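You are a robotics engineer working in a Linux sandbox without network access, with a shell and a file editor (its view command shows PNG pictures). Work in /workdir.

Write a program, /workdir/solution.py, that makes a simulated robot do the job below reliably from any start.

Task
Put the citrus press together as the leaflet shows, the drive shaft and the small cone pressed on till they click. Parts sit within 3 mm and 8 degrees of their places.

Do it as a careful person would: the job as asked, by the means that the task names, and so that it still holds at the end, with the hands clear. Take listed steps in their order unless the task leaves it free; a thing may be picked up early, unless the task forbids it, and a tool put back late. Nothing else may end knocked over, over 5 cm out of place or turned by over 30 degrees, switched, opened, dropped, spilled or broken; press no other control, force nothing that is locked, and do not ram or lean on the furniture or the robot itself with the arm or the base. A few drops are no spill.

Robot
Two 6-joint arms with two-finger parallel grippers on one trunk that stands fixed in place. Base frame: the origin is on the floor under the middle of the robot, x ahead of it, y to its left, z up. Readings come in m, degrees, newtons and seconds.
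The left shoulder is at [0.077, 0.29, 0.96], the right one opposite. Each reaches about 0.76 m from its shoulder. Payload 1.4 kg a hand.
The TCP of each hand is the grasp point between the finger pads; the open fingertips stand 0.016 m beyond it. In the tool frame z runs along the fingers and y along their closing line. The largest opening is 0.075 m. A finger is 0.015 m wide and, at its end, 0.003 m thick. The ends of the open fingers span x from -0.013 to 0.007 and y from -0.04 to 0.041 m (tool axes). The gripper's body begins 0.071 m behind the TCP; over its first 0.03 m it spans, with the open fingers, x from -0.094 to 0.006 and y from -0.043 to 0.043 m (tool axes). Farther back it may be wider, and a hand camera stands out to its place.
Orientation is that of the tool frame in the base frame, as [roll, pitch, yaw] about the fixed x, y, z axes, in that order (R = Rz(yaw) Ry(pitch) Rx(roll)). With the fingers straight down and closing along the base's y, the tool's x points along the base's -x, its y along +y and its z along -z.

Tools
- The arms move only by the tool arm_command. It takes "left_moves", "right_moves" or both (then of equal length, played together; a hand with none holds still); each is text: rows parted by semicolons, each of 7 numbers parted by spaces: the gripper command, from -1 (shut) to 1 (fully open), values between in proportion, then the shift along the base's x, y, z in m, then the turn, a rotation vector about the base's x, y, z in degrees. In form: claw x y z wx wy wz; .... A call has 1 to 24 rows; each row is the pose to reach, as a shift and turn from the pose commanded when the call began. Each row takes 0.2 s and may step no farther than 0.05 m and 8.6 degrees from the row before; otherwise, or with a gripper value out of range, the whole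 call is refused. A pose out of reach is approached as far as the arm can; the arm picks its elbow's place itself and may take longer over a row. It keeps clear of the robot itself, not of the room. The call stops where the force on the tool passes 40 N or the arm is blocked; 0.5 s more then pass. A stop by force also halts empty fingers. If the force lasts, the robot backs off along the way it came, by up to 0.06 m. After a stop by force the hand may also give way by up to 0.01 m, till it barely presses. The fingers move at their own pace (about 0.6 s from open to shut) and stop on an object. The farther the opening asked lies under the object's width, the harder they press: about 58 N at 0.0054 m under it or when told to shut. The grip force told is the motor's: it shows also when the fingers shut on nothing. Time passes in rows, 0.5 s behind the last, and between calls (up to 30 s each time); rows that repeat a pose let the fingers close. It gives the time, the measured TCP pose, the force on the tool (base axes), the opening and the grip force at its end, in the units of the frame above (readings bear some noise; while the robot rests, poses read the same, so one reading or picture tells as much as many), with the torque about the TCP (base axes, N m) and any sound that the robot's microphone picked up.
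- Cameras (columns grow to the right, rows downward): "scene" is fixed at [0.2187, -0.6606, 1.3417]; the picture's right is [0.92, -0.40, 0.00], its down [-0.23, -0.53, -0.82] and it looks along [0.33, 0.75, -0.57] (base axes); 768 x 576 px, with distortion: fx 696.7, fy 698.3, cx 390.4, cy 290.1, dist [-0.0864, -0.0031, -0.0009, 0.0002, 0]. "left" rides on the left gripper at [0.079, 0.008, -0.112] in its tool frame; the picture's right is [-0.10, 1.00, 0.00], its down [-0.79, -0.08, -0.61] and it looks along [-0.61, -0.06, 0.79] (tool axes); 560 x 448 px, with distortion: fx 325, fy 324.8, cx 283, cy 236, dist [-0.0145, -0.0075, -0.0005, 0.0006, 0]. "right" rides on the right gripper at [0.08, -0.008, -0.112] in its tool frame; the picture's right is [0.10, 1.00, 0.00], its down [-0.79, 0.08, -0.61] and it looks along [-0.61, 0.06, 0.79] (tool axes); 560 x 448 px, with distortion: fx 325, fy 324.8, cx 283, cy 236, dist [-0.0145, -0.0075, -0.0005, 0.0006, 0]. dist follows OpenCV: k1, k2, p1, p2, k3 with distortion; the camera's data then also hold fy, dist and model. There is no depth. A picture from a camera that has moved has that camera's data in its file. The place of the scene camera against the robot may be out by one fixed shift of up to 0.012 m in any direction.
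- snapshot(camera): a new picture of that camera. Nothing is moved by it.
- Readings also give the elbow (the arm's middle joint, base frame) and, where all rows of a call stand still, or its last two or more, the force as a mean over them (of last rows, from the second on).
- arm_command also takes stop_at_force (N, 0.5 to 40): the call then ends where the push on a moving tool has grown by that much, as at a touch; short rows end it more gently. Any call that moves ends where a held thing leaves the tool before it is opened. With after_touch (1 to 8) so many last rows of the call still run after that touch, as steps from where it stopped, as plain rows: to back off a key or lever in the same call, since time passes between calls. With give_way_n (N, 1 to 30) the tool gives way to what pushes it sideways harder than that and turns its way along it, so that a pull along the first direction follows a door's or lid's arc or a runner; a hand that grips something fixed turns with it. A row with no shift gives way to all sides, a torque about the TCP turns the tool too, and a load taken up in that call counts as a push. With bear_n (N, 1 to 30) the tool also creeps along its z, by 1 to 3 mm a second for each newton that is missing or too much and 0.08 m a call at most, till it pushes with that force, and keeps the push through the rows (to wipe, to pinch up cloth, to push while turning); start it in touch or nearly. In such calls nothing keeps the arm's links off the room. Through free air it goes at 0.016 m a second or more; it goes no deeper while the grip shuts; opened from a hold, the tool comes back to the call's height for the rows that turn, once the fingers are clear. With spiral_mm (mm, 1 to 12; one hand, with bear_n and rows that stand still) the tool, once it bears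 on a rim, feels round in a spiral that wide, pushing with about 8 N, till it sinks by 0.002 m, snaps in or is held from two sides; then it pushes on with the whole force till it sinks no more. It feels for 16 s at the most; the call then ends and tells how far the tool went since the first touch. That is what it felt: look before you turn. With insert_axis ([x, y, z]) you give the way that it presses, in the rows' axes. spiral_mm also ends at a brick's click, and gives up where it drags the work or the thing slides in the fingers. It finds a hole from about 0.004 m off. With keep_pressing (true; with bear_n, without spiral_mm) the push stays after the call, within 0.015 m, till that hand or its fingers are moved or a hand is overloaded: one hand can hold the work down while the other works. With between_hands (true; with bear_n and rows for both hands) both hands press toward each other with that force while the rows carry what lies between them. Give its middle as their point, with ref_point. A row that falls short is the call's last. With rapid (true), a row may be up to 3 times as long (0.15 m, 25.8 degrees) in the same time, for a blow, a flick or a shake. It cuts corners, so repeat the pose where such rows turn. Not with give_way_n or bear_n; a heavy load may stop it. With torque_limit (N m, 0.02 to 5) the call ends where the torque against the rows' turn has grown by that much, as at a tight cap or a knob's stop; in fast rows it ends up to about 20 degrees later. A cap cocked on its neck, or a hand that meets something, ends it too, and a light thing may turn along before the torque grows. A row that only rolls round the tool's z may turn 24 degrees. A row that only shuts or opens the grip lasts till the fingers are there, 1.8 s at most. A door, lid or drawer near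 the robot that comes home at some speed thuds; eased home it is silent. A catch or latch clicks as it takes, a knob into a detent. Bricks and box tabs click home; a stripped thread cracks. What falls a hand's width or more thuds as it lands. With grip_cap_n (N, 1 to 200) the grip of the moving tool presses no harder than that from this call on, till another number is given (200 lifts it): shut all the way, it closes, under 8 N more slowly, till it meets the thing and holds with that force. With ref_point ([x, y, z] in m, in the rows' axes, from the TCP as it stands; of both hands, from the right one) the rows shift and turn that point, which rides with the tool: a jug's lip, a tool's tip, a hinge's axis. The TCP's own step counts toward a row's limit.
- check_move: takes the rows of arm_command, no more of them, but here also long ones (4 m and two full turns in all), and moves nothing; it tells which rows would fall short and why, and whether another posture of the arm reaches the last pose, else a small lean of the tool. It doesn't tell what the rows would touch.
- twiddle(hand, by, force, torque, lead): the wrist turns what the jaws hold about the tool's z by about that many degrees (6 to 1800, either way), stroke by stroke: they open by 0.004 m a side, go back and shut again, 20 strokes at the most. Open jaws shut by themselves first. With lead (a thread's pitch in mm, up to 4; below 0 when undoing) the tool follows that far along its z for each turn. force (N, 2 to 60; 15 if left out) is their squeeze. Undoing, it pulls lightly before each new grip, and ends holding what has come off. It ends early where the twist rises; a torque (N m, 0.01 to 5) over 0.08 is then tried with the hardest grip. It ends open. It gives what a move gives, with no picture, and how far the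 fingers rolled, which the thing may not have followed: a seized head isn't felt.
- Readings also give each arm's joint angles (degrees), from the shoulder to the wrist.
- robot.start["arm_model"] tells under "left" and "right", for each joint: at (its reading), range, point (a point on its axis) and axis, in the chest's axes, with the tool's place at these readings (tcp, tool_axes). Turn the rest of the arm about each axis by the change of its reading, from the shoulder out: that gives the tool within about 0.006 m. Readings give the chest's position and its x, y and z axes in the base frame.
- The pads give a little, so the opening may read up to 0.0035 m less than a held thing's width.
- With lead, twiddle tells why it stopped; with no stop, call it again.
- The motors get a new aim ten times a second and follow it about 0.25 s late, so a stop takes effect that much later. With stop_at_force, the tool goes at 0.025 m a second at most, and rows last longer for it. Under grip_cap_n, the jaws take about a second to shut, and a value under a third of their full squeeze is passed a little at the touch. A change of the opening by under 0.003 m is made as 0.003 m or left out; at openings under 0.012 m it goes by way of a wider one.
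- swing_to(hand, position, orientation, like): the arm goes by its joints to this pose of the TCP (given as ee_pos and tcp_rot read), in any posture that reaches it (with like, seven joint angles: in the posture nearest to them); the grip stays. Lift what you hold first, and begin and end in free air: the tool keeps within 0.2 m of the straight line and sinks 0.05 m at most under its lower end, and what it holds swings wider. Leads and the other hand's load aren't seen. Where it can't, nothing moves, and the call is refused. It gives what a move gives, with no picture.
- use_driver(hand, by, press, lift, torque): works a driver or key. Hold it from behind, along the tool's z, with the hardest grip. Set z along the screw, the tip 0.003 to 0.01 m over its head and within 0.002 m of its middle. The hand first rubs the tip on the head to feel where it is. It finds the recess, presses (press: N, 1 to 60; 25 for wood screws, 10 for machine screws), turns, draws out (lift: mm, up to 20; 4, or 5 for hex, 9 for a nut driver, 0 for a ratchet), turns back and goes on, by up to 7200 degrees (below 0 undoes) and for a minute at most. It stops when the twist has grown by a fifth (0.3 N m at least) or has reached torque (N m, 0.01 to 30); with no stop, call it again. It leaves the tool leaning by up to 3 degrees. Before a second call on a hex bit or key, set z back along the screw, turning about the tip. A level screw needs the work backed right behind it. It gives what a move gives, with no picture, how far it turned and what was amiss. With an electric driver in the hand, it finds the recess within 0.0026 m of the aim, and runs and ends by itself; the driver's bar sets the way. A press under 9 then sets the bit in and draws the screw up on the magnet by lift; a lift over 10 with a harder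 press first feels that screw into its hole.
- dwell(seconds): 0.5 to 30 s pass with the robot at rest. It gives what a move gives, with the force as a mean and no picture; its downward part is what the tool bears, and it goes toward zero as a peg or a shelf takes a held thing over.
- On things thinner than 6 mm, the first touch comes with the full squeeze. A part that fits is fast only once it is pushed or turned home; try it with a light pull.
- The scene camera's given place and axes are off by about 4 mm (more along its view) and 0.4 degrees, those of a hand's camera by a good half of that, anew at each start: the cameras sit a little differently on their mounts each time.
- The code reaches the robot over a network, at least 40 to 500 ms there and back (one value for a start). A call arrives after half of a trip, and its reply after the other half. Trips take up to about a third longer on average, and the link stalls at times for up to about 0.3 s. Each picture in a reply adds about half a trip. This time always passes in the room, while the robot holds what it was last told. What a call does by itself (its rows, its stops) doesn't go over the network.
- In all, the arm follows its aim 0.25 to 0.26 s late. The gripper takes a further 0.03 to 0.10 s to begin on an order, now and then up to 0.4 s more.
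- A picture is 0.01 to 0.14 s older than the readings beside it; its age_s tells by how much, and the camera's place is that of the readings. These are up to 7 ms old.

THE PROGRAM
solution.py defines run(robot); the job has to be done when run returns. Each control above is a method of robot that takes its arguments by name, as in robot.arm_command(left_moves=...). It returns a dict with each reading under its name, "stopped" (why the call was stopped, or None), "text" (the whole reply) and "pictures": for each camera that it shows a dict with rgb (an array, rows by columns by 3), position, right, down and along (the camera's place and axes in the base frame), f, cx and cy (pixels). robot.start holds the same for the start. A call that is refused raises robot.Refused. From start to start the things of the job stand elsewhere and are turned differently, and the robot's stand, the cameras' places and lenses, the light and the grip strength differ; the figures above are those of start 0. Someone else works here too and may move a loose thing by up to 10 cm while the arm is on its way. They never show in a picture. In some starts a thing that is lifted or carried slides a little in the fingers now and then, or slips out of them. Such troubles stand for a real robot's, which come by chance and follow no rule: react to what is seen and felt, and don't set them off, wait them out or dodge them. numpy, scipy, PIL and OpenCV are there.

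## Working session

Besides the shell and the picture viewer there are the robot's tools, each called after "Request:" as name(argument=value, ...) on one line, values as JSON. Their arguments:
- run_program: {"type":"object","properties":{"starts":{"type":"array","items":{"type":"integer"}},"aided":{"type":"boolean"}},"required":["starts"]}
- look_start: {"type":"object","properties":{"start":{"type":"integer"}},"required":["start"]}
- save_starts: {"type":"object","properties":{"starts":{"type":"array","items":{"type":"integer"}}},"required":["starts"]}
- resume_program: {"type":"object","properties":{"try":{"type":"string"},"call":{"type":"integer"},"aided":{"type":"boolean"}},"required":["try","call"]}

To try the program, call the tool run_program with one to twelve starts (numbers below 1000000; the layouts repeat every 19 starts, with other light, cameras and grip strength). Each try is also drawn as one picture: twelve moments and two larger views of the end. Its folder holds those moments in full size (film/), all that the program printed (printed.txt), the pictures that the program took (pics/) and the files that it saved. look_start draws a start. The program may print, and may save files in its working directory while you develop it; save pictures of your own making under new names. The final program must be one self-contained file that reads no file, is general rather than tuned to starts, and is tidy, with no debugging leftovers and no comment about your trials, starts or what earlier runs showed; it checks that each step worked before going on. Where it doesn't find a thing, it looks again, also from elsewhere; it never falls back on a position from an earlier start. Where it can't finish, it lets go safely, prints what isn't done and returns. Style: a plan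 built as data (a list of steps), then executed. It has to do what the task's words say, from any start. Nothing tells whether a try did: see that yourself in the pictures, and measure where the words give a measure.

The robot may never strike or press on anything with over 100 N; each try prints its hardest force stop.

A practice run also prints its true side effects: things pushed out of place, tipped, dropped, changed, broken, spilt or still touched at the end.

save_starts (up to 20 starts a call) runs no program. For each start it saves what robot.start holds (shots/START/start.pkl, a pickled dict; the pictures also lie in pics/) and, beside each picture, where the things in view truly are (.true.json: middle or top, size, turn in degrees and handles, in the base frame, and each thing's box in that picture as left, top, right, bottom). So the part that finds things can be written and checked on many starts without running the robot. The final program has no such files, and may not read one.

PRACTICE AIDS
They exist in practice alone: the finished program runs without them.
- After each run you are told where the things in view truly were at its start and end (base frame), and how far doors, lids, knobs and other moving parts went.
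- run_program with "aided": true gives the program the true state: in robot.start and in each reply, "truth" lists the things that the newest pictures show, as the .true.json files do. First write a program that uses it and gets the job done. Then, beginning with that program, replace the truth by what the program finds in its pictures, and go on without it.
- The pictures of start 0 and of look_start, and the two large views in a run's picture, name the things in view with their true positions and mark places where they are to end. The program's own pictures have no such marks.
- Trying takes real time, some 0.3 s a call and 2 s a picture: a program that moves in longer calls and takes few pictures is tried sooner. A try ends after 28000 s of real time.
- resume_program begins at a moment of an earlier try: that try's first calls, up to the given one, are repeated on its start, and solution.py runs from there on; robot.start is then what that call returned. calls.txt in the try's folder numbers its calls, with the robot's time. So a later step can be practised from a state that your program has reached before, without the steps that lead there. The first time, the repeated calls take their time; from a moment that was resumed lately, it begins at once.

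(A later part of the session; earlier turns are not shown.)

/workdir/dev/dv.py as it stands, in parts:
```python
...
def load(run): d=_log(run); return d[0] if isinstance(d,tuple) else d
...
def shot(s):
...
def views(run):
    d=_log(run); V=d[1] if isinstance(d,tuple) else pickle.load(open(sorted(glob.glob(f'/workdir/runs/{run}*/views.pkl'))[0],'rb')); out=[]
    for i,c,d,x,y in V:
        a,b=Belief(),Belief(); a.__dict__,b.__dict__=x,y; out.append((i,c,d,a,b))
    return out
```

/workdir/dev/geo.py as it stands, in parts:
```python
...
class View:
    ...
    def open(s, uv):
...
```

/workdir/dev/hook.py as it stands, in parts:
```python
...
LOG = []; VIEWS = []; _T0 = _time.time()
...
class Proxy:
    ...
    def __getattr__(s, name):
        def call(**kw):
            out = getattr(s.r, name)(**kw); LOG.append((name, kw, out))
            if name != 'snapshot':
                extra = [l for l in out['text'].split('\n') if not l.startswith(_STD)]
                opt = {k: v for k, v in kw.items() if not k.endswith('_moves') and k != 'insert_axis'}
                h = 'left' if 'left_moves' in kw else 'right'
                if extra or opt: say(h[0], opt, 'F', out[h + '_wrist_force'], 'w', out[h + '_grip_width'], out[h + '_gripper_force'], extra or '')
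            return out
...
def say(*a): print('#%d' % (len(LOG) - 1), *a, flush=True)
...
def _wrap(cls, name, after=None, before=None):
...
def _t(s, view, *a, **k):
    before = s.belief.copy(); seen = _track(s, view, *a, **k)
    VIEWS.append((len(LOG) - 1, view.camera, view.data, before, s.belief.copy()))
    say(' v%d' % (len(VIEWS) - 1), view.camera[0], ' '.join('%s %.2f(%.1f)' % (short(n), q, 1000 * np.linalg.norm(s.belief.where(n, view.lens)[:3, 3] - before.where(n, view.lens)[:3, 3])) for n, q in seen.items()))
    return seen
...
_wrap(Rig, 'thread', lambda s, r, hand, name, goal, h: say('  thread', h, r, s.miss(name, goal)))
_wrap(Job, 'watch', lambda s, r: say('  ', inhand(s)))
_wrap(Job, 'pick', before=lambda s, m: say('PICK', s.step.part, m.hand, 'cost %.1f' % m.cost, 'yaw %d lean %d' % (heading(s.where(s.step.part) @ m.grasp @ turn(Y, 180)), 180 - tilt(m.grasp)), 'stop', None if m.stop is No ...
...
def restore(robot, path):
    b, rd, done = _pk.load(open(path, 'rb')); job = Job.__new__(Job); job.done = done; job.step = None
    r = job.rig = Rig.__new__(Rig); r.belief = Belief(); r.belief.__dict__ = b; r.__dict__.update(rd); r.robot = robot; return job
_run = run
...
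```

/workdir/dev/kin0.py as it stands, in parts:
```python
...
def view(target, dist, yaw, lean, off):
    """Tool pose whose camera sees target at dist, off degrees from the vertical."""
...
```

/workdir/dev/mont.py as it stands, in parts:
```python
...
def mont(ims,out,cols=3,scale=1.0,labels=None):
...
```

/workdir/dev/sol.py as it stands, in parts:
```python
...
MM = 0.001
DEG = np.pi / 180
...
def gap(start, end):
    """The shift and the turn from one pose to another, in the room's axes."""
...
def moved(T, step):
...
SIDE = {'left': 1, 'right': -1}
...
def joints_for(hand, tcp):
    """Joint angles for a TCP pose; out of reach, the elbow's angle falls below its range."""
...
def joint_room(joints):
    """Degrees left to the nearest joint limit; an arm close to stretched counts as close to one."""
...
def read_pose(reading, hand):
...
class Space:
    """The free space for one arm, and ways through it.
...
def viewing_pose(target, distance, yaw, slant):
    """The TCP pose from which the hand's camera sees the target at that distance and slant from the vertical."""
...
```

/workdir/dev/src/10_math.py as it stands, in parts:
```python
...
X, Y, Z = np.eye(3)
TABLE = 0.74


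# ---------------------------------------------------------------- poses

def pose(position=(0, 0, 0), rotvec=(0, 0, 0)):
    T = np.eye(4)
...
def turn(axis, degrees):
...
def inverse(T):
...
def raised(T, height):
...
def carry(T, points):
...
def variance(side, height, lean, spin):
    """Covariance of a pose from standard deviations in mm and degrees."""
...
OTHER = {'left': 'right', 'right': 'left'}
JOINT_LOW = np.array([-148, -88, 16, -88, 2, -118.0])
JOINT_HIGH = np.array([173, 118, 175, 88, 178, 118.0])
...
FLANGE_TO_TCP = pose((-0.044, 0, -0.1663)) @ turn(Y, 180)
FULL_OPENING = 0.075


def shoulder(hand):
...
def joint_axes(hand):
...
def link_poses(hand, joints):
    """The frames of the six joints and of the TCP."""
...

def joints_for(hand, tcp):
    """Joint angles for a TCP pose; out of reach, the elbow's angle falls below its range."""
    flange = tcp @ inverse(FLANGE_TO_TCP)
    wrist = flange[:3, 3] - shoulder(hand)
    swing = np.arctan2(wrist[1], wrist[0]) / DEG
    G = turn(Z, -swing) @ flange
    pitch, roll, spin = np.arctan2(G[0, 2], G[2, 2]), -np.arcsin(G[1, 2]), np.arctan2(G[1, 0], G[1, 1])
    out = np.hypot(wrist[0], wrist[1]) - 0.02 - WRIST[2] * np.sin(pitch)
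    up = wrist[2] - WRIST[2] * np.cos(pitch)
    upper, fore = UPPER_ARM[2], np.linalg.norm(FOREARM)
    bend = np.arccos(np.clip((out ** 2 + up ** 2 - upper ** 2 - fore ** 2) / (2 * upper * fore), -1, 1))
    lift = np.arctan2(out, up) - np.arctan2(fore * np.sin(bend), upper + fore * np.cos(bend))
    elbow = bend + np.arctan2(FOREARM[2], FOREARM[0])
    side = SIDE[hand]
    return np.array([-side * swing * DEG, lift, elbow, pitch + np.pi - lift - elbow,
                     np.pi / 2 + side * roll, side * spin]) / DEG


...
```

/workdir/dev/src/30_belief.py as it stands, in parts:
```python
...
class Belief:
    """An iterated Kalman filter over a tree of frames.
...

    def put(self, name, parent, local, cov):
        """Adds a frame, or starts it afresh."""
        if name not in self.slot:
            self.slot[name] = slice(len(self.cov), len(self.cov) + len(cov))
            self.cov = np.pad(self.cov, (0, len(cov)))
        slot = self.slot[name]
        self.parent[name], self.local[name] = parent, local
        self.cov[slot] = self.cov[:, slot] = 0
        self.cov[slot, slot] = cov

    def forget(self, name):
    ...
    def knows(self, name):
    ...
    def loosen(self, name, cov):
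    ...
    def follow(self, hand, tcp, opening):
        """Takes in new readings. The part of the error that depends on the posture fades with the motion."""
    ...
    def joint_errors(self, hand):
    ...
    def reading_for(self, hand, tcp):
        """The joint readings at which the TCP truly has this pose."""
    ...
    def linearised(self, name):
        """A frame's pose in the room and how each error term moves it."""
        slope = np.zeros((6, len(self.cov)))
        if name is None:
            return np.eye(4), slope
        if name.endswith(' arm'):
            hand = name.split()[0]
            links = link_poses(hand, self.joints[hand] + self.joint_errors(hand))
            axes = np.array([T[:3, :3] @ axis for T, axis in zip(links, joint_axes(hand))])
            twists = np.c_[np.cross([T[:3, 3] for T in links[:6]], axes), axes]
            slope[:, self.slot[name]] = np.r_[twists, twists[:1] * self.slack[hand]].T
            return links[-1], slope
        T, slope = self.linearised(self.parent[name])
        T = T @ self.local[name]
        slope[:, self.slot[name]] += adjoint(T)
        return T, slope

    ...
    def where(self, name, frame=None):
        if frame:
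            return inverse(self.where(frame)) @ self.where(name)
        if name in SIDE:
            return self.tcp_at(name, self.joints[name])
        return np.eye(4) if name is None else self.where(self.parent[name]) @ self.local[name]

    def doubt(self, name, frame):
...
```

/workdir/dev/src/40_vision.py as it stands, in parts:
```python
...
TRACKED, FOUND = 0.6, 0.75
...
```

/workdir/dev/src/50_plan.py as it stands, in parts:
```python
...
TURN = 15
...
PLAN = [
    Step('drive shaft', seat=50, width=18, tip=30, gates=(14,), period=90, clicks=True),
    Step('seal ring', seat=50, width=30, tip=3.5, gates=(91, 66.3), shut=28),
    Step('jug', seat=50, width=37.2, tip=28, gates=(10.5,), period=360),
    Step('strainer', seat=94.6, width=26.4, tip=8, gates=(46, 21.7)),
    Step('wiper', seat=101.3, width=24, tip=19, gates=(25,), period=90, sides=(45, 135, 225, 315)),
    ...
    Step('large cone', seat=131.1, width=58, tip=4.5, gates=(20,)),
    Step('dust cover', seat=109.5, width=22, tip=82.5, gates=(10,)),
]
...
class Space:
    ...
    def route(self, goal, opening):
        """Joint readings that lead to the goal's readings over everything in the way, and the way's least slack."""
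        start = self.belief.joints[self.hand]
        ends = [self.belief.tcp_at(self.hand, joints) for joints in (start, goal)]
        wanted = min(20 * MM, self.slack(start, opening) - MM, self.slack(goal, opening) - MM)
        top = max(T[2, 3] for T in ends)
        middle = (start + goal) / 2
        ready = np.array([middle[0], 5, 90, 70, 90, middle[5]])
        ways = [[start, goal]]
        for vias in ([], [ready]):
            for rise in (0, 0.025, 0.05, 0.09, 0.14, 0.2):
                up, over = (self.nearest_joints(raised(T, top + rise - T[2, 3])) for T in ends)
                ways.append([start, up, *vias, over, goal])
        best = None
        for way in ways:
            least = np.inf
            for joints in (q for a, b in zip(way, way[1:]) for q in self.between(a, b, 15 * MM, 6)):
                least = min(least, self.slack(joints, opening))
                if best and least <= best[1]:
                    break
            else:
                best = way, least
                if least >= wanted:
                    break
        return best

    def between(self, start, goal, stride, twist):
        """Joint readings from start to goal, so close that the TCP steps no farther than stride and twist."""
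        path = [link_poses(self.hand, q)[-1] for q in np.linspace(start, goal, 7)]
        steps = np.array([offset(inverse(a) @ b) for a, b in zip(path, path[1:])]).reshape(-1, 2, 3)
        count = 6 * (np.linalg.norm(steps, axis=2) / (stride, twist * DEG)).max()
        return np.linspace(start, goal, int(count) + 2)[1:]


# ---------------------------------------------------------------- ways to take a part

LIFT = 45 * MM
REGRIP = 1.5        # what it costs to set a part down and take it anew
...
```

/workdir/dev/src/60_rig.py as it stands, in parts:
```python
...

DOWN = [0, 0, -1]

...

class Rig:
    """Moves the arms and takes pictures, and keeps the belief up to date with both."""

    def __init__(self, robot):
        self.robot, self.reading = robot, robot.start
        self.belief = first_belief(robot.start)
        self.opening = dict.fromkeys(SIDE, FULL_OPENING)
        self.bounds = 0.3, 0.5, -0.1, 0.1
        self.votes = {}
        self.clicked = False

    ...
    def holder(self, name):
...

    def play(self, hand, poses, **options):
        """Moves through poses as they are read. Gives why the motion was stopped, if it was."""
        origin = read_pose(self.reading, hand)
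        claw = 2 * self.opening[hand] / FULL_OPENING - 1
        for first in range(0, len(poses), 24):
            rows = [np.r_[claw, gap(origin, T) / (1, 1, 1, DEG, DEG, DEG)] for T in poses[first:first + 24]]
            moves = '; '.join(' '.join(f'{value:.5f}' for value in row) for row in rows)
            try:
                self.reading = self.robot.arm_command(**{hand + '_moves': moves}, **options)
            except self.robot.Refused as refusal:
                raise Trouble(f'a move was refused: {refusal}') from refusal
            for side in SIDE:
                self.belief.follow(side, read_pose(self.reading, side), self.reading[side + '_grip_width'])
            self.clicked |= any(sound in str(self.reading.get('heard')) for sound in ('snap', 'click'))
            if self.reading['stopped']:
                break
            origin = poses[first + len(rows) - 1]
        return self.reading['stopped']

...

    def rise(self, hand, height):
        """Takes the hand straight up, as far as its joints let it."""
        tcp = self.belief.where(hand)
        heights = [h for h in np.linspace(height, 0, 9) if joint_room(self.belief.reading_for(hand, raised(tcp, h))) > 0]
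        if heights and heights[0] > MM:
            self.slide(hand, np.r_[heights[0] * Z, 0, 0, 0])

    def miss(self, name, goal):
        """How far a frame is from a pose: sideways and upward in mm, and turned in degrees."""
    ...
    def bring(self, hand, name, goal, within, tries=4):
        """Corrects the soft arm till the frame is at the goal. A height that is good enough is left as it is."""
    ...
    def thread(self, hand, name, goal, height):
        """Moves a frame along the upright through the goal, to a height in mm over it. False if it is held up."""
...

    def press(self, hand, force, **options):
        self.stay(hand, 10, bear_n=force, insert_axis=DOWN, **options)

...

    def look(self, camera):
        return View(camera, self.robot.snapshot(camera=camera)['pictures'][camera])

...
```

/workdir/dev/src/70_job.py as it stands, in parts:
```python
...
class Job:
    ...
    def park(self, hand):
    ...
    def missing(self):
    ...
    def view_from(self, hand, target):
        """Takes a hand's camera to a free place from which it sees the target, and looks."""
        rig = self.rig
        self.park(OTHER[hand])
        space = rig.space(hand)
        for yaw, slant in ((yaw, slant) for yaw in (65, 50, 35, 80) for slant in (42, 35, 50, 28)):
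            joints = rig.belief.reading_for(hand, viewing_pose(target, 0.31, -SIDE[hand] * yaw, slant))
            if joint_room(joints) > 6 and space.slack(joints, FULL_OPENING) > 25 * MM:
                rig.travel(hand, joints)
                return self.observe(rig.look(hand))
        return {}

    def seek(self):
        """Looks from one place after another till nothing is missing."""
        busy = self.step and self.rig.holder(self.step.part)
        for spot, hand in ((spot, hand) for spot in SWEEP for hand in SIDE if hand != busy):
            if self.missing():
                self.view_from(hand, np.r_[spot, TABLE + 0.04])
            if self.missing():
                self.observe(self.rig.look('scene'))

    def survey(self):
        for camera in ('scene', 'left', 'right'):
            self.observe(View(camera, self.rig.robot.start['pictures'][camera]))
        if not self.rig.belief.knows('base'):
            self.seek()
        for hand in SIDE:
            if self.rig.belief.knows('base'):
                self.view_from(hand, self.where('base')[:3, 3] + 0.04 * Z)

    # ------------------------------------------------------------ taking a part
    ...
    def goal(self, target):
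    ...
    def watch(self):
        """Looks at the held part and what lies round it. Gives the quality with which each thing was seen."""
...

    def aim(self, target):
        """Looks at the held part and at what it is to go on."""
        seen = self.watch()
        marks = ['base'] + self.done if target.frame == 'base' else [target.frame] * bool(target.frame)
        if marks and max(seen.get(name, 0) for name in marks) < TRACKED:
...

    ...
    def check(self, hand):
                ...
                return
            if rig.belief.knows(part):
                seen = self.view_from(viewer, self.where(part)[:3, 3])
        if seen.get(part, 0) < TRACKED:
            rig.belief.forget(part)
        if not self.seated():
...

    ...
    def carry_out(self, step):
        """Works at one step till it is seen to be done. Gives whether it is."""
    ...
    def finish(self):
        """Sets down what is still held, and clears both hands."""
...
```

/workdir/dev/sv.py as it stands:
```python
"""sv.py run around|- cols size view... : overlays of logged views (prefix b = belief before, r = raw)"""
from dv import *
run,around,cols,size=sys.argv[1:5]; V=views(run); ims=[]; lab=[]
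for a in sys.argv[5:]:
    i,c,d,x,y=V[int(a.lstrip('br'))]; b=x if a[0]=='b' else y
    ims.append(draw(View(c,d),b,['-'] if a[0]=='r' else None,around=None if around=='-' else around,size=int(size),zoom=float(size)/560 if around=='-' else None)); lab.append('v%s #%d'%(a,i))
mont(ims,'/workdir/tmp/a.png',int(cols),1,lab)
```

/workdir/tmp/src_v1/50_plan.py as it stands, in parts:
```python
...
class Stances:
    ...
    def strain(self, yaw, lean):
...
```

```bash
cd /workdir; ls runs/010_start2/pics | head -8; cat > tmp/k3.py <<'E'
import sys; sys.path.insert(0,'dev')
from dv import *
np.set_printoptions(precision=1, suppress=True, linewidth=200, formatter={'float':lambda x:'%6.2f'%x})
for run in sys.argv[1:]:
  try: L=load(run)
  except Exception as e: print(run,e); continue
  for h in SIDE:
    C=read_pose(L[0][2],h); G=[];E=[];S=[]; ql=joints_for(h,C)
    for i,(n,kw,o) in enumerate(L):
        if h+'_moves' not in kw: 
            if n=='swing_to': break
            continue
        if 'bear_n' in kw or o['stopped']: break
        r=np.array(kw[h+'_moves'].split(';')[-1].split(),float)
        C=moved(C,np.r_[r[1:4],r[4:]*DEG]); B=read_pose(o,h); q=joints_for(h,B); G.append(gap(B,C)/(MM,MM,MM,DEG,DEG,DEG)); E.append(joints_for(h,C)-q); S.append(q-ql); ql=q
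    if len(G)>4:
        G,E,S=map(np.array,(G,E,S)); print(run,h,len(G),'gap z',np.percentile(G[:,2],[0,10,50,90,100]),'\n    e up',np.array([np.median(E[S[:,j]>.3,j]) for j in range(6)]),'e down',np.array([np.median(E[S[:,j]<-.3,j]) for j in range(6)]))
E
python tmp/k3.py 002 003 004 005 006 007 008 010_start0 010_start2 2>/dev/null
```

```text
000_left.json
000_left.png
000_right.json
000_right.png
000_scene.json
000_scene.png
004_left.json
004_left.png
002 list index out of range
```

```bash
cd /workdir; python tmp/k3.py 003 004 005 006 007 008 010_start0 010_start2 2>&1 | grep -v Warn | grep -v "ret =" | grep -v "out=out"; ls runs/00[2-8]*/*.pkl; cat runs/010_start2/pics/004_left.json
```

```text
Traceback (most recent call last):
  File "/workdir/tmp/k3.py", line 15, in <module>
    C=moved(C,np.r_[r[1:4],r[4:]*DEG]); B=read_pose(o,h); q=joints_for(h,B); G.append(gap(B,C)/(MM,MM,MM,DEG,DEG,DEG)); E.append(joints_for(h,C)-q); S.append(q-ql); ql=q
                                          ~~~~~~~~~^^^^^
  File "/workdir/dev/sol.py", line 821, in read_pose
    return pose(reading[hand + '_ee_pos'], Rotation.from_euler('xyz', reading[hand + '_tcp_rot'], degrees=True).as_rotvec())
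                ~~~~~~~^^^^^^^^^^^^^^^^^^
KeyError: 'right_ee_pos'
runs/003_start2/log.pkl
runs/004_start12/log.pkl
runs/005_start10/log.pkl
runs/006_start2/log.pkl
runs/006_start2/views.pkl
runs/007_start7/log.pkl
runs/007_start7/views.pkl
runs/008_start2/log.pkl
runs/008_start2/views.pkl
{"position": [0.3832, 0.1112, 1.0104], "right": [0.9278, 0.3728, 0.0121], "down": [0.1826, -0.4822, 0.8569], "along": [0.3253, -0.7928, -0.5155], "f": 325.0, "cx": 283.0, "cy": 236.0, "fy": 324.8, "dist": [-0.0145, -0.0075, -0.0005, 0.0006, 0], "model": "radial", "age_s": 0.014}
```

```bash
cd /workdir; sed -i "s/if 'bear_n' in kw or o\['stopped'\]: break/if 'bear_n' in kw or o.get('stopped'): break\n        if n!='arm_command': continue/" tmp/k3.py; python tmp/k3.py 003 004 005 006 007 008 010_start0 010_start2 2>&1 | grep -v Warn | grep -v "ret =" | grep -v "out=out"
```

```text
  return _methods._mean(a, axis=axis, dtype=dtype,
003 right 35 gap z [ -4.20  -2.78   0.50 135.08 137.60] 
    e up [  8.42   0.65  -0.48   0.40   3.30   8.49] e down [ -0.12   0.37  -0.84   0.27  -0.10  -0.15]
004 left 58 gap z [ -5.02  -3.05   0.07   2.89   4.61] 
    e up [  0.12   0.40   0.01   0.15   0.16   0.07] e down [ -0.09  -0.24  -0.21  -0.08  -0.31  -0.26]
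004 right 48 gap z [ -4.80  -2.96   0.39   3.42   5.64] 
    e up [  0.05   0.36   0.14   0.28   0.26   0.17] e down [ -0.11  -0.40  -0.43  -0.09  -0.28  -0.08]
005 right 73 gap z [ -3.08  -2.04  -0.48   2.90   5.02] 
    e up [  0.06   0.28   0.20   0.17    nan    nan] e down [ -0.21  -0.47  -0.21  -0.18  -0.40  -0.12]
006 right 33 gap z [ -3.21  -2.33   0.00   2.87   5.32] 
    e up [ -0.06   0.25   0.10   0.16   0.14   0.12] e down [ -0.12  -0.36  -0.22  -0.32  -0.09  -0.24]
007 left 18 gap z [ -4.42  -4.08  -0.92   0.70   1.49] 
    e up [ -0.04   0.44   0.11  -0.11   0.06  -0.18] e down [ -0.16  -0.23  -0.36   0.10  -0.15  -0.18]
007 right 39 gap z [-15.95  -3.42  -0.59   2.39   3.84] 
    e up [  0.08   0.19   0.06  -0.12   0.14   0.08] e down [ -0.11  -0.37   0.00  -0.19  -0.15  -0.18]
008 right 8 gap z [ -2.84  -2.81  -0.64   0.31   0.44] 
    e up [ -0.08   0.38  -0.00   0.35   0.27   0.32] e down [ -0.11  -0.18  -0.69   0.01  -0.16  -0.27]
010_start0 left 23 gap z [ -3.01  -1.76   1.80   6.23  13.47] 
    e up [  0.18   0.24  -0.04  -0.07   0.08   0.14] e down [ -0.07  -0.32  -0.59  -0.13  -0.20  -0.15]
010_start0 right 33 gap z [ -3.34  -2.73   0.24   5.45   6.93] 
    e up [  0.01   0.24   0.03   0.12  -0.01   0.09] e down [ -0.04  -0.46  -0.25  -0.02  -0.13  -0.05]
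010_start2 left 23 gap z [ -4.01  -2.36   0.01   4.55   8.28] 
    e up [  0.06   0.28   0.01  -0.29   0.10   0.02] e down [ -0.07  -0.36  -0.15  -0.20  -0.27  -0.19]
010_start2 right 29 gap z [-15.01  -4.14  -0.57   4.82   5.43] 
    e up [  0.10   0.21   0.13  -0.13   0.09   0.10] e down [ -0.07  -0.33  -0.06  -0.10  -0.27  -0.16]
```

```bash
cd /workdir
python - <<'E'
import re
def sub(path, old, new, count=1):
    s=open(path).read(); assert s.count(old)>=1, (path, old); open(path,'w').write(s.replace(old,new,count))
M='dev/src/10_math.py'; B='dev/src/30_belief.py'; V='dev/src/40_vision.py'; P='dev/src/50_plan.py'; R='dev/src/60_rig.py'; J='dev/src/70_job.py'
sub(M,"TABLE = 0.74\n",'''TABLE = 0.74


class Trouble(Exception):
    """Something went otherwise than planned; the step is taken up again from what is seen then."""
''')
sub(M,"FULL_OPENING = 0.075\n","FULL_OPENING = 0.075\nSTIFFNESS = np.array([80, 80, 80, 10, 10, 10]) * DEG       # N m for each degree that a joint trails its command\n")
sub(M,'''def joints_for(hand, tcp):''','''def joint_twists(hand, links):
    """For each joint, the shift and turn that it gives the tool, in the room's frame."""
    axes = np.array([T[:3, :3] @ axis for T, axis in zip(links, joint_axes(hand))])
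    return np.c_[np.cross([T[:3, 3] for T in links[:6]], axes), axes]


def between(hand, start, goal, stride):
    """Joint angles from start to goal, so close that the TCP steps no farther than stride and 6 degrees."""
    path = [link_poses(hand, joints)[-1] for joints in np.linspace(start, goal, 7)]
    steps = np.array([gap(a, b) for a, b in zip(path, path[1:])]).reshape(-1, 2, 3)
    count = 6 * (np.linalg.norm(steps, axis=2) / (stride, 6 * DEG)).max()
    return np.linspace(start, goal, int(count) + 2)[1:]


def joints_for(hand, tcp):''')
sub(B,'''            axes = np.array([T[:3, :3] @ axis for T, axis in zip(links, joint_axes(hand))])
            twists = np.c_[np.cross([T[:3, 3] for T in links[:6]], axes), axes]
''','''            twists = joint_twists(hand, links)
''')
sub(B,'''        return np.eye(4) if name is None else self.where(self.parent[name]) @ self.local[name]
''','''        if name and name not in self.parent:
            raise Trouble(f'the {name} is not where it was')
        return self.where(self.parent[name]) @ self.local[name] if name else np.eye(4)
''')
s=open(P).read()
s=s[:s.index("\n    def between(self")]+s[s.index("\n\n# ---------------------------------------------------------------- ways to take"):]
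s=s.replace("self.between(a, b, 15 * MM, 6)","between(self.hand, a, b, 15 * MM)").replace("seat=109.5","seat=111").replace("gates=(10,)","gates=(9,)")
open(P,'w').write(s)

s=open(R).read()
a=s.index("DOWN = [0, 0, -1]"); b=s.index("class Rig:")
s=s[:a]+s[b:]
s=s.replace("        self.opening = dict.fromkeys","        self.command = {hand: read_pose(robot.start, hand) for hand in SIDE}\n        self.opening = dict.fromkeys")
a=s.index("    def play("); b=s.index("    def rise(")
s=s[:a]+'''    def play(self, hand, poses):
        """Commands the TCP through poses, given as they would be read."""
        claw = 2 * self.opening[hand] / FULL_OPENING - 1
        for first in range(0, len(poses), 24):
            rows = [np.r_[claw, gap(self.command[hand], T) / (1, 1, 1, DEG, DEG, DEG)] for T in poses[first:first + 24]]
            moves = '; '.join(' '.join(f'{value:.5f}' for value in row) for row in rows)
            try:
                self.reading = self.robot.arm_command(**{hand + '_moves': moves})
            except self.robot.Refused as refusal:
                raise Trouble(f'a move was refused: {refusal}') from refusal
            for side in SIDE:
                self.belief.follow(side, read_pose(self.reading, side), self.reading[side + '_grip_width'])
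            self.clicked |= any(sound in str(self.reading.get('heard')) for sound in ('snap', 'click'))
            if self.reading['stopped']:
                self.command[hand] = read_pose(self.reading, hand)
                raise Trouble(self.reading['stopped'])
            self.command[hand] = poses[first + len(rows) - 1]

    def set_fingers(self, hand, opening):
        self.opening[hand] = opening
        self.play(hand, [self.command[hand]] * 6)

    def drive(self, hand, goal, stride, rest=1):
        """Takes the command straight to the given joint readings, and rests there for so many rows."""
        path = between(hand, joints_for(hand, self.command[hand]), goal, stride)
        poses = [link_poses(hand, joints)[-1] for joints in path]
        self.play(hand, poses + poses[-1:] * rest)

    def travel(self, hand, goal):
        """Takes the arm to the given joint readings over everything in the way."""
        space = self.space(hand)
        way, slack = space.route(goal, max(self.belief.opening[hand], self.opening[hand]))
        if slack < -3 * MM:
            raise Trouble(f'there is no free way for the {hand} arm')
        for corner in way[1:]:
            if np.abs(corner - self.belief.joints[hand]).max() > 1:
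                self.drive(hand, corner, (22 if space.load else 35) * MM)

    def slide(self, hand, step, stride=10 * MM):
        """Moves the TCP straight by a true shift and turn. Gives how much of that the arm still owes."""
        before = self.belief.where(hand)
        whole = gap(read_pose(self.reading, hand), link_poses(hand, self.belief.reading_for(hand, moved(before, step)))[-1])
        count = int(max(np.linalg.norm(whole[:3]) / stride, np.linalg.norm(whole[3:]) / (3 * DEG))) + 1
        self.play(hand, [moved(self.command[hand], share * whole) for share in np.r_[np.arange(1, count + 1) / count, 1]])
        return step - gap(before, self.belief.where(hand))

'''+s[b:]
a=s.index("    def press("); b=s.index("    def look(")
s=s[:a]+'''    def wiggle(self, hand, name, twist):
        """Circles a held thing on the rim that it rests on, and twists it to and fro, to let it drop in."""
        grasp = self.belief.where(hand, name)
        middle = self.command[hand] @ inverse(grasp)
        swell = np.r_[np.linspace(0.2, 1, 20), 0.6, 0.3, 0, 0]
        self.play(hand, [pose(7 * MM * size * np.array([np.cos(k), np.sin(k), 0])) @ middle
                         @ turn(Z, twist * size * np.sin(0.7 * k)) @ grasp for k, size in enumerate(swell)])

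    def press(self, hand, stance, point, force):
        """Pushes straight down at a point, with the arm at the joint readings stance.

        The wrist is far softer than the shoulder, so a command that merely lies deeper would shove
        the work sideways. Each joint is sent as far beyond its place as the force bends it.
        """
        twists = joint_twists(hand, link_poses(hand, stance + self.belief.joint_errors(hand)))
        bend = twists @ np.r_[-Z, np.cross(point, -Z)] * force / STIFFNESS
        self.drive(hand, (stance + bend).clip(JOINT_LOW, JOINT_HIGH), 8 * MM, rest=3)

    def ease(self, hand):
        """Takes the strain off the arm, which would plunge on letting go."""
        self.drive(hand, joints_for(hand, raised(read_pose(self.reading, hand), 2 * MM)), 20 * MM)

'''+s[b:]
open(R,'w').write(s)

s=open(J).read()
a=s.index("    def aim("); b=s.index("    def put(")
s=s[:a]+'''    def aim(self, target, both=False):
        """Looks at the held part and at what it is to go on; with the other hand's camera too, if need be."""
        marks = ['base'] + self.done if target.frame == 'base' else [target.frame] * bool(target.frame)
        qualities = [quality for name, quality in self.watch().items() if name in marks]
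        if both or marks and max(qualities, default=0) < TRACKED:
            seen = self.view_from(OTHER[self.rig.holder(self.step.part)], self.goal(target)[:3, 3])
            qualities += [quality for name, quality in seen.items() if name in marks]
        if max(qualities, default=TRACKED) < TRACKED:
            self.rig.belief.forget(target.frame)
            raise Trouble(f'the {target.frame} is not where it was')

    def pass_gate(self, target, gate):
        """Lines the part up over a close fit and leads it in."""
        rig, part = self.rig, self.step.part
        hand = rig.holder(part)
        for again in (False, True):
            rig.thread(hand, part, self.goal(target), gate + 7)
            self.aim(target, both=again)
            rig.bring(hand, part, raised(self.goal(target), (gate + 4) * MM), (0.6, 1.5, 1.2), 5)
            if rig.thread(hand, part, self.goal(target), gate - 4):
                return
            rig.wiggle(hand, part, 10 * (self.step.period > TURN))
            if rig.miss(part, self.goal(target))[1] < gate - 3:
                return
            rig.ease(hand)
        raise Trouble('it does not find its way in')

    def push_home(self, target):
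        """Presses harder and harder till the part clicks, or sits if it has no catch."""
        rig, part = self.rig, self.step.part
        hand = rig.holder(part)
        rig.thread(hand, part, self.goal(target), 3)
        stance, point = rig.belief.joints[hand], carry(self.where(part), self.step.tip * MM * Z)
        for force in (4, 10, 16, 21, 26, 31) if target.clicks else (3, 7, 12):
            rig.press(hand, stance, point, force)
            aside, over, _ = rig.miss(part, self.goal(target))
            home = rig.clicked if target.clicks else over < 1.5
            if home or aside > 10:
                break
        rig.ease(hand)
        if target.frame:
            rig.belief.loosen(target.frame, variance(1, 0, 0, 0.5))
        if not home and not target.clicks:
            self.watch()
            home = rig.miss(part, self.goal(target))[1] < 2.5
        if not home:
            raise Trouble('it does not go home')

'''+s[b:]
s=s.replace('''        self.park(OTHER[hand])
        space = rig.space(hand)
        for yaw''','''        space = rig.space(hand)
        for yaw''')
s=s.replace('''            if self.missing():
                self.view_from(hand, np.r_[spot''','''            if self.missing():
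                self.park(OTHER[hand])
                self.view_from(hand, np.r_[spot''')
s=s.replace('''            if self.rig.belief.knows('base'):
                self.view_from(hand''','''            if self.rig.belief.knows('base'):
                self.park(OTHER[hand])
                self.view_from(hand''')
s=s.replace('''            if rig.belief.knows(part):
                seen = self.view_from(viewer''','''            if rig.belief.knows(part):
                self.park(OTHER[viewer])
                seen = self.view_from(viewer''')
open(J,'w').write(s)

H='dev/hook.py'
s=open(H).read()
s=s.replace("out = getattr(s.r, name)(**kw); LOG.append((name, kw, out))","out = getattr(s.r, name)(**kw); LOG.append((name, kw, {k: v for k, v in out.items() if k != 'pictures'}))")
s=s.replace("VIEWS.append((len(LOG) - 1, view.camera, view.data, before","VIEWS.append((len(LOG) - 1, view.camera, dict(view.data, rgb=cv2.imencode('.png', view.data['rgb'])[1]), before")
s=s.replace("_wrap(Job, 'watch'","""def strain(r, h): return gap(read_pose(r.reading, h), r.command[h]) / (MM, MM, MM, DEG, DEG, DEG)
_wrap(Rig, 'travel', lambda s, r, h, g: np.abs(strain(s, h)[:3]).max() > 11 and say('  STRAIN', strain(s, h)))
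_wrap(Rig, 'wiggle', lambda s, r, h, *a: say('  WIGGLE', strain(s, h)))
_wrap(Rig, 'press', lambda s, r, h, st, p, f: say('  press', f, 'F', s.reading.get(h + '_mean force'), 'moved', gap(link_poses(h, st)[-1], read_pose(s.reading, h)) / (MM, MM, MM, DEG, DEG, DEG)))
_wrap(Job, 'watch'""")
s=s.replace("r.__dict__.update(rd); r.robot = robot; return job","r.__dict__.update(rd); r.robot = robot; r.__dict__.setdefault('command', {h: read_pose(robot.start, h) for h in SIDE}); return job")
open(H,'w').write(s)
sub('dev/dv.py',"a,b=Belief(),Belief();","d=d if d['rgb'].ndim==3 else dict(d,rgb=cv2.imdecode(d['rgb'],1)); a,b=Belief(),Belief();")
E
cat > dev/x4.py <<'E'
def _run(robot):
    job = restore(robot, '/workdir/runs/010_start0/cp_wipw_244.pkl')
    for step in PLAN[5:]:
        if not job.carry_out(step): break
    job.finish()
E
dev/build.sh dev/hook.py dev/x4.py; python -c "import solution"; sed -n 243,247p runs/010_start0/calls.txt
```

```text
243 410.6 s arm_command
244 412.6 s arm_command
245 412.7 s snapshot
246 417.8 s arm_command
247 419.1 s arm_command
```

Request:
resume_program(try="010_start0", call=244)

```text
start 0: the program ran to its end; ended at 587 s after 109 calls; force stops 0; side effects: none; picture: runs/011_start0/film.png
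truly, at the start (base frame, m): citrus press base middle [0.596, -0.067, 0.772], turned -90.0 degrees; seal ring middle [0.397, -0.221, 0.745], turned -131.0 degrees; juice jug middle [0.629, 0.08, 0.766], turned 50.0 degrees; pulp strainer middle [0.629, -0.205, 0.752], turned -91.0 degrees; pulp wiper middle [0.478, 0.041, 0.753], turned -98.0 degrees; large cone middle [0.352, -0.139, 0.765], turned 25.0 degrees; dust cover middle [0.5, -0.202, 0.787], turned -90.0 degrees; drive shaft middle [0.402, 0.128, 0.79], turned -88.0 degrees; small cone middle [0.486, -0.058, 0.759], turned 45.0 degrees; shaft holder middle [0.402, 0.128, 0.751], turned -88.0 degrees; green jar lid middle [0.415, 0.33, 0.746], turned -90.0 degrees; clear dome middle [0.585, 0.255, 0.782], turned -90.0 degrees; red jar lid middle [0.415, 0.42, 0.746], turned -90.0 degrees
truly, at the end (base frame, m): citrus press base middle [0.595, -0.068, 0.772], turned -91.0 degrees; juice jug middle [0.595, -0.074, 0.816], turned -90.0 degrees; pulp strainer middle [0.594, -0.068, 0.847], turned -107.0 degrees; pulp wiper middle [0.595, -0.068, 0.855], turned -91.0 degrees; large cone middle [0.594, -0.068, 0.896], turned 25.0 degrees; dust cover middle [0.594, -0.068, 0.899], turned -75.0 degrees; drive shaft middle [0.595, -0.068, 0.836], turned -91.0 degrees; small cone middle [0.595, -0.068, 0.887], turned 89.0 degrees; orange yoghurt jar middle [0.478, 0.68, 0.773], turned -90.0 degrees; yoghurt maker middle [0.58, 0.475, 0.766], turned -90.0 degrees; blue yoghurt jar middle [0.56, 0.635, 0.773], turned -90.0 degrees; clear dome middle [0.585, 0.255, 0.782], turned -90.0 degrees
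ns in base: [ -0.2   0.4 128.5] tilt 1.5 head 89.7 t 478 real 692
#37 PICK large cone right cost 2.5 yaw 29 lean 43 stop None
#40  v8 r basb 0.77(7.0) covd 0.82(5.5) strs 0.94(7.2) hols 1.04(5.8) conl 0.87(5.0) cons 0.62(7.4) rins 0.19(7.1) domy 1.00(7.0) wipw 0.94(7.2) jugj 1.16(7.1) shad 0.00(7.1)
#44  v9 r conl 0.73(0.8) covd 0.90(1.3) hols 0.97(1.3) basb 0.89(1.6) strs 0.50(1.4) jugj 0.38(1.5) rins 0.44(1.5) domy 0.90(2.0) shad 1.01(1.5)
#51  v10 r covd 0.86(0.5) conl 0.89(0.4) hols 0.98(0.9) strs 0.78(0.6) basb 0.71(0.8) cons 0.53(0.5) domy 0.98(0.8) rins 0.25(0.7) jugj 1.03(0.7) wipw 0.43(0.6)
#51    in hand [ 6.6 -0.1 18.6] lean 42.7 w 56.6 f 57.9
#54  v11 r strs 0.81(2.7) cons 0.80(2.7) conl 0.87(0.1) wipw 0.86(2.7) domy 0.81(4.1)
#54    in hand [ 6.7 -0.1 18.5] lean 42.8 w 56.6 f 58.2
#59   thread 27 True [ 0.4 27.5  0.3]
#60  v12 r strs 0.88(0.8) cons 0.59(0.8) conl 0.90(0.1) wipw 0.75(0.8) domy 0.86(0.5) basb 0.45(0.7) jugj 0.87(0.7)
#60    in hand [ 6.6 -0.1 18.5] lean 42.5 w 56.6 f 57.9
#63   thread 16 True [ 0.4 13.8  0.2]
#65   thread 3 True [0.5 3.1 0.3]
#66   press 3 F [4.89, 1.89, 1.93] moved [-0.5 -0.6 -3.3  0.  -0.1 -0. ]
#67   home [0.8 1.5 0.3]
#70  v13 r strs 0.86(3.3) conl 1.04(3.9) domy 0.80(3.0)
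#70 DONE conl in base: [  0.5  -0.6 131.5] tilt 0.9 head 90.2 t 528 real 790
#70 PICK dust cover right cost 2.7 yaw 15 lean 50 stop None
#73  v14 r covd 0.92(3.9) conl 0.85(5.4) rins 0.23(5.2) wipw 0.63(5.4) jugj 0.68(5.2) cons 0.48(5.4) domy 0.67(5.4) shad 0.87(5.2) basb 0.64(5.0) strs 0.82(5.3)
#76  v15 r basb 0.60(0.7) covd 0.79(0.5) strs 0.91(0.6) rins 0.28(0.7) jugj 1.10(0.7) conl 0.77(0.6) cons 0.63(0.8) wipw 0.59(0.7) shad 0.89(0.7) domy 0.72(1.1)
#83  v16 r basb 0.53(1.3) strs 0.88(1.4) covd 0.79(0.5) conl 0.92(1.5) wipw 0.85(1.4) rins 0.23(1.3) jugj 0.45(1.3) cons 0.73(1.4) shad 0.90(1.3) domy 0.68(1.7)
#83    in hand [67.3  0.2 68.6] lean 50.0 w 20.2 f 57.7
#86  v17 r covd 0.89(0.3) domy 0.80(6.0)
#86    in hand [67.4  0.1 68.3] lean 50.0 w 20.2 f 57.5
#96   thread 16 True [ 0.9 13.6  0.2]
#97  v18 r covd 0.90(0.2) conl 0.73(5.6) strs 0.51(5.6) domy 0.81(5.3)
#97    in hand [67.5  0.  68.2] lean 50.0 w 20.2 f 57.5
#103   thread 5 True [0.4 3.9 0.2]
#103   thread 3 True [0.4 3.9 0.2]
#104   press 3 F [3.63, 1.25, 3.42] moved [-2.6 -0.7 -3.1 -0.2  0.2  0.1]
#105   home [2.7 1.9 0.2]
#108  v19 r covd 0.99(1.4) conl 0.71(0.9) domy 0.79(0.6) strs 0.55(0.9)
#108 DONE covd in base: [  0.1  -0.1 112.1] tilt 0.2 head 105.1 t 582 real 896
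```

```bash
cd /workdir; head -42 runs/011_start0/printed.txt | cut -c1-200; python dev/sv.py 011_start0 - 3 460 r6 7 17 18 19 b18
```

```text
#0 PICK small cone right cost 3.2 yaw 15 lean 43 stop None
#3  v0 r basb 0.71(4.6) cons 0.92(3.4) strs 0.98(4.8) jugj 1.13(4.7) covd 0.82(2.8) rins 0.29(4.7) domy 0.82(5.6) shad 1.21(4.7) wipw 0.80(4.8)
#6  v1 r basb 0.69(0.9) covd 0.78(0.8) domy 0.95(0.8) rins 0.36(1.1) jugj 0.99(1.0) cons 0.64(0.8)
#11  v2 r cons 0.87(0.7) strs 0.66(0.6) jugj 1.04(0.7) covd 0.78(0.7) domy 0.88(1.8) rins 0.26(0.7) basb 0.70(0.9)
#11    in hand [ 9.7  0.2 19.2] lean 43.0 w 40.6 f 58.4
#13  v3 r cons 0.95(0.2)
#13    in hand [ 9.6  0.2 19.5] lean 43.2 w 40.6 f 58.1
#15  v4 l cons 0.99(6.7) strs 0.87(7.0) covd 0.94(9.4) shad 0.68(7.2)
#16   socket cons in right: [ 9.6  0.2 19.4] tilt 136.7 head -58.6
#18  v5 r strs 0.87(5.8) wipw 0.95(5.8) cons 0.90(0.2) domy 0.81(7.8) shad 0.74(5.8) basb 0.54(5.8) jugj 0.78(5.8)
#18    in hand [ 9.5  0.3 19.6] lean 43.0 w 40.6 f 57.7
#21   thread 20 True [ 0.7 18.   0.2]
#22  v6 r strs 0.79(2.3) wipw 0.95(2.3) cons 0.85(0.1) domy 0.86(2.9) basb 0.60(2.5) shad 0.46(2.4) jugj 0.85(2.4)
#22    in hand [ 9.5  0.3 19.6] lean 43.4 w 40.6 f 58.2
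#28   thread 9 True [1.2 9.5 0.4]
#30   thread 3 True [1.7 1.1 0.2]
#31   press 4 F [4.27, 1.33, 3.61] moved [-0.1 -1.  -2.9 -0.2  0.1 -0.1]
#32   press 10 F [3.9, 1.24, 9.05] moved [-0.7 -2.7 -4.8 -0.3  0.3 -0.4]
#33 r {} F [0.0, 1.0, 13.1] w 0.0406 57.6 ['heard: snap']
#33   press 16 F [-0.03, 0.36, 13.46] moved [-2.5 -3.2 -7.5 -0.6  0.9 -0.5]
#34   home [ 1.4 -2.2  0.4]
#37  v7 r cons 0.83(7.0) domy 0.90(7.9) wipw 0.83(7.4) strs 0.87(7.5)
#37 DONE cons in base: [ -0.2   0.4 128.5] tilt 1.5 head 89.7 t 478 real 692
#37 PICK large cone right cost 2.5 yaw 29 lean 43 stop None
#40  v8 r basb 0.77(7.0) covd 0.82(5.5) strs 0.94(7.2) hols 1.04(5.8) conl 0.87(5.0) cons 0.62(7.4) rins 0.19(7.1) domy 1.00(7.0) wipw 0.94(7.2) jugj 1.16(7.1) shad 0.00(7.1)
#44  v9 r conl 0.73(0.8) covd 0.90(1.3) hols 0.97(1.3) basb 0.89(1.6) strs 0.50(1.4) jugj 0.38(1.5) rins 0.44(1.5) domy 0.90(2.0) shad 1.01(1.5)
#51  v10 r covd 0.86(0.5) conl 0.89(0.4) hols 0.98(0.9) strs 0.78(0.6) basb 0.71(0.8) cons 0.53(0.5) domy 0.98(0.8) rins 0.25(0.7) jugj 1.03(0.7) wipw 0.43(0.6)
#51    in hand [ 6.6 -0.1 18.6] lean 42.7 w 56.6 f 57.9
#54  v11 r strs 0.81(2.7) cons 0.80(2.7) conl 0.87(0.1) wipw 0.86(2.7) domy 0.81(4.1)
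#54    in hand [ 6.7 -0.1 18.5] lean 42.8 w 56.6 f 58.2
#59   thread 27 True [ 0.4 27.5  0.3]
#60  v12 r strs 0.88(0.8) cons 0.59(0.8) conl 0.90(0.1) wipw 0.75(0.8) domy 0.86(0.5) basb 0.45(0.7) jugj 0.87(0.7)
#60    in hand [ 6.6 -0.1 18.5] lean 42.5 w 56.6 f 57.9
#63   thread 16 True [ 0.4 13.8  0.2]
#65   thread 3 True [0.5 3.1 0.3]
#66   press 3 F [4.89, 1.89, 1.93] moved [-0.5 -0.6 -3.3  0.  -0.1 -0. ]
#67   home [0.8 1.5 0.3]
#70  v13 r strs 0.86(3.3) conl 1.04(3.9) domy 0.80(3.0)
#70 DONE conl in base: [  0.5  -0.6 131.5] tilt 0.9 head 90.2 t 528 real 790
#70 PICK dust cover right cost 2.7 yaw 15 lean 50 stop None
#73  v14 r covd 0.92(3.9) conl 0.85(5.4) rins 0.23(5.2) wipw 0.63(5.4) jugj 0.68(5.2) cons 0.48(5.4) domy 0.67(5.4) shad 0.87(5.2) basb 0.64(5.0) strs 0.82(5.3)
#76  v15 r basb 0.60(0.7) covd 0.79(0.5) strs 0.91(0.6) rins 0.28(0.7) jugj 1.10(0.7) conl 0.77(0.6) cons 0.63(0.8) wipw 0.59(0.7) shad 0.89(0.7) domy 0.72(1.1)
```

View /workdir/tmp/a.png

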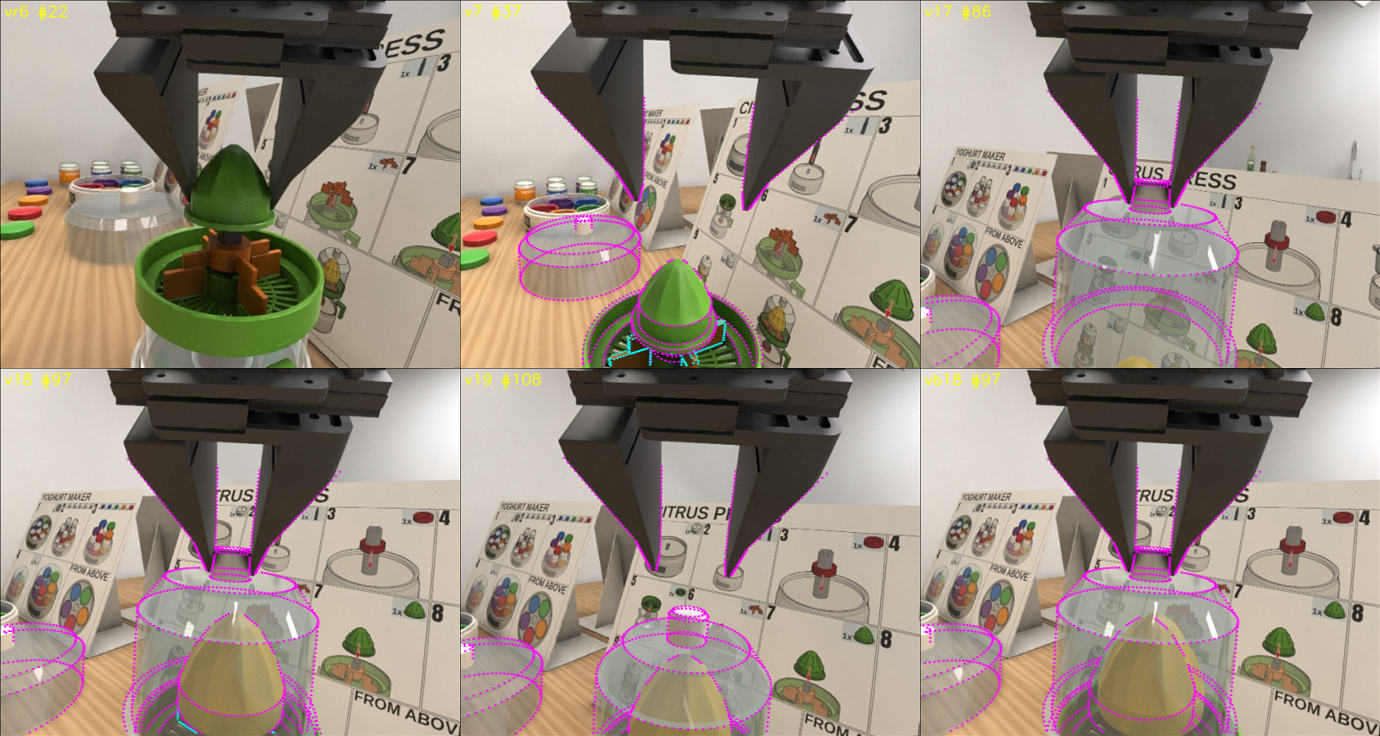

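```bash
cd /workdir; cat > tmp/o1.py <<'E'
import sys; sys.path.insert(0,'dev')
from dv import *
V=views('011_start0'); b=V[17][4]; bounds=(.3338,.6917,-.2505,.1596)
sp=Space(b,bounds,'left'); t=b.where('base')[:3,3]+.111*Z
for d in (.31,.38):
  for yaw in (80,65,50,35,20,5):
    print(d,yaw,[ (s,round(joint_room(q:=b.reading_for('left',viewing_pose(t,d,-yaw,s)))),round(sp.slack(q,.075)*1000)) for s in (28,35,42,50,58,66)])
E
python tmp/o1.py; python - <<'E'
import sys; sys.path.insert(0,'/workdir/dev')
from dv import *
ims=[];lab=[]
for s in (8,7):
    st,T=shot(s)
    for c in ('scene','left','right'):
        im=st['pictures'][c]['rgb'][:,:,::-1]; im=cv2.resize(im if c=='scene' else im[::-1,::-1],(560,430)); ims.append(np.ascontiguousarray(im)); lab.append(f'{s} {c}')
    print(s,{k:np.round(np.array(v['centre'][:2])*1000) for k,v in T.items()})
mont(ims,'/workdir/tmp/a.png',3,1,lab)
E
```

```text
0.31 80 [(28, -10, 8), (35, -7, 11), (42, -3, 17), (50, -1, 24), (58, -1, 30), (66, -1, 30)]
0.31 65 [(28, -9, 6), (35, -5, 9), (42, -1, 8), (50, -1, 8), (58, 11, 19), (66, 22, 30)]
0.31 50 [(28, -8, 3), (35, -3, -1), (42, -1, -11), (50, -1, -19), (58, 19, 8), (66, 29, 30)]
0.31 35 [(28, -8, -2), (35, -2, -13), (42, -1, -26), (50, 4, -40), (58, 22, -14), (66, 31, 14)]
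0.31 20 [(28, -8, -8), (35, -3, -21), (42, -1, -33), (50, -1, -45), (58, 20, -24), (66, 30, 1)]
0.31 5 [(28, -9, -9), (35, -4, -23), (42, -1, -32), (50, -1, -35), (58, 13, -28), (66, 24, -15)]
0.38 80 [(28, -16, 30), (35, -13, 30), (42, -10, 30), (50, -7, 30), (58, -3, 30), (66, -1, 30)]
0.38 65 [(28, -15, 30), (35, -11, 30), (42, -7, 30), (50, -2, 30), (58, 15, 30), (66, 25, 30)]
0.38 50 [(28, -14, 30), (35, -9, 28), (42, -4, 26), (50, 8, 29), (58, 24, 30), (66, 30, 30)]
0.38 35 [(28, -14, 18), (35, -9, 9), (42, -4, 1), (50, 13, 8), (58, 27, 30), (66, 28, 30)]
0.38 20 [(28, -14, 8), (35, -9, -5), (42, -4, -8), (50, 10, -16), (58, 25, 9), (66, 29, 30)]
0.38 5 [(28, -15, 3), (35, -10, -11), (42, -6, -18), (50, -1, -33), (58, 17, -20), (66, 27, 2)]
8 {'base': array([371., -76.]), 'seal ring': array([179.,  53.]), 'jug': array([479.,  80.]), 'strainer': array([ 474., -223.]), 'wiper': array([311.,  76.]), 'large cone': array([223., -98.]), 'dust cover': array([ 330., -212.]), 'drive shaft': array([217., 122.]), 'small cone': array([ 224., -219.]), 'shaft holder': array([217., 122.]), 'yoghurt dome': array([435., 255.]), 'green jar lid': array([265., 330.]), 'leaflet': array([619., -65.])}
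7 {'base': array([431., -24.]), 'seal ring': array([ 207., -105.]), 'jug': array([479., 130.]), 'strainer': array([ 468., -174.]), 'wiper': array([335., 104.]), 'large cone': array([ 219., -185.]), 'dust cover': array([ 339., -158.]), 'drive shaft': array([235.,  70.]), 'small cone': array([247., -28.]), 'shaft holder': array([235.,  70.]), 'yoghurt dome': array([435., 305.]), 'green jar lid': array([265., 380.]), 'leaflet': array([619., -15.])}
```

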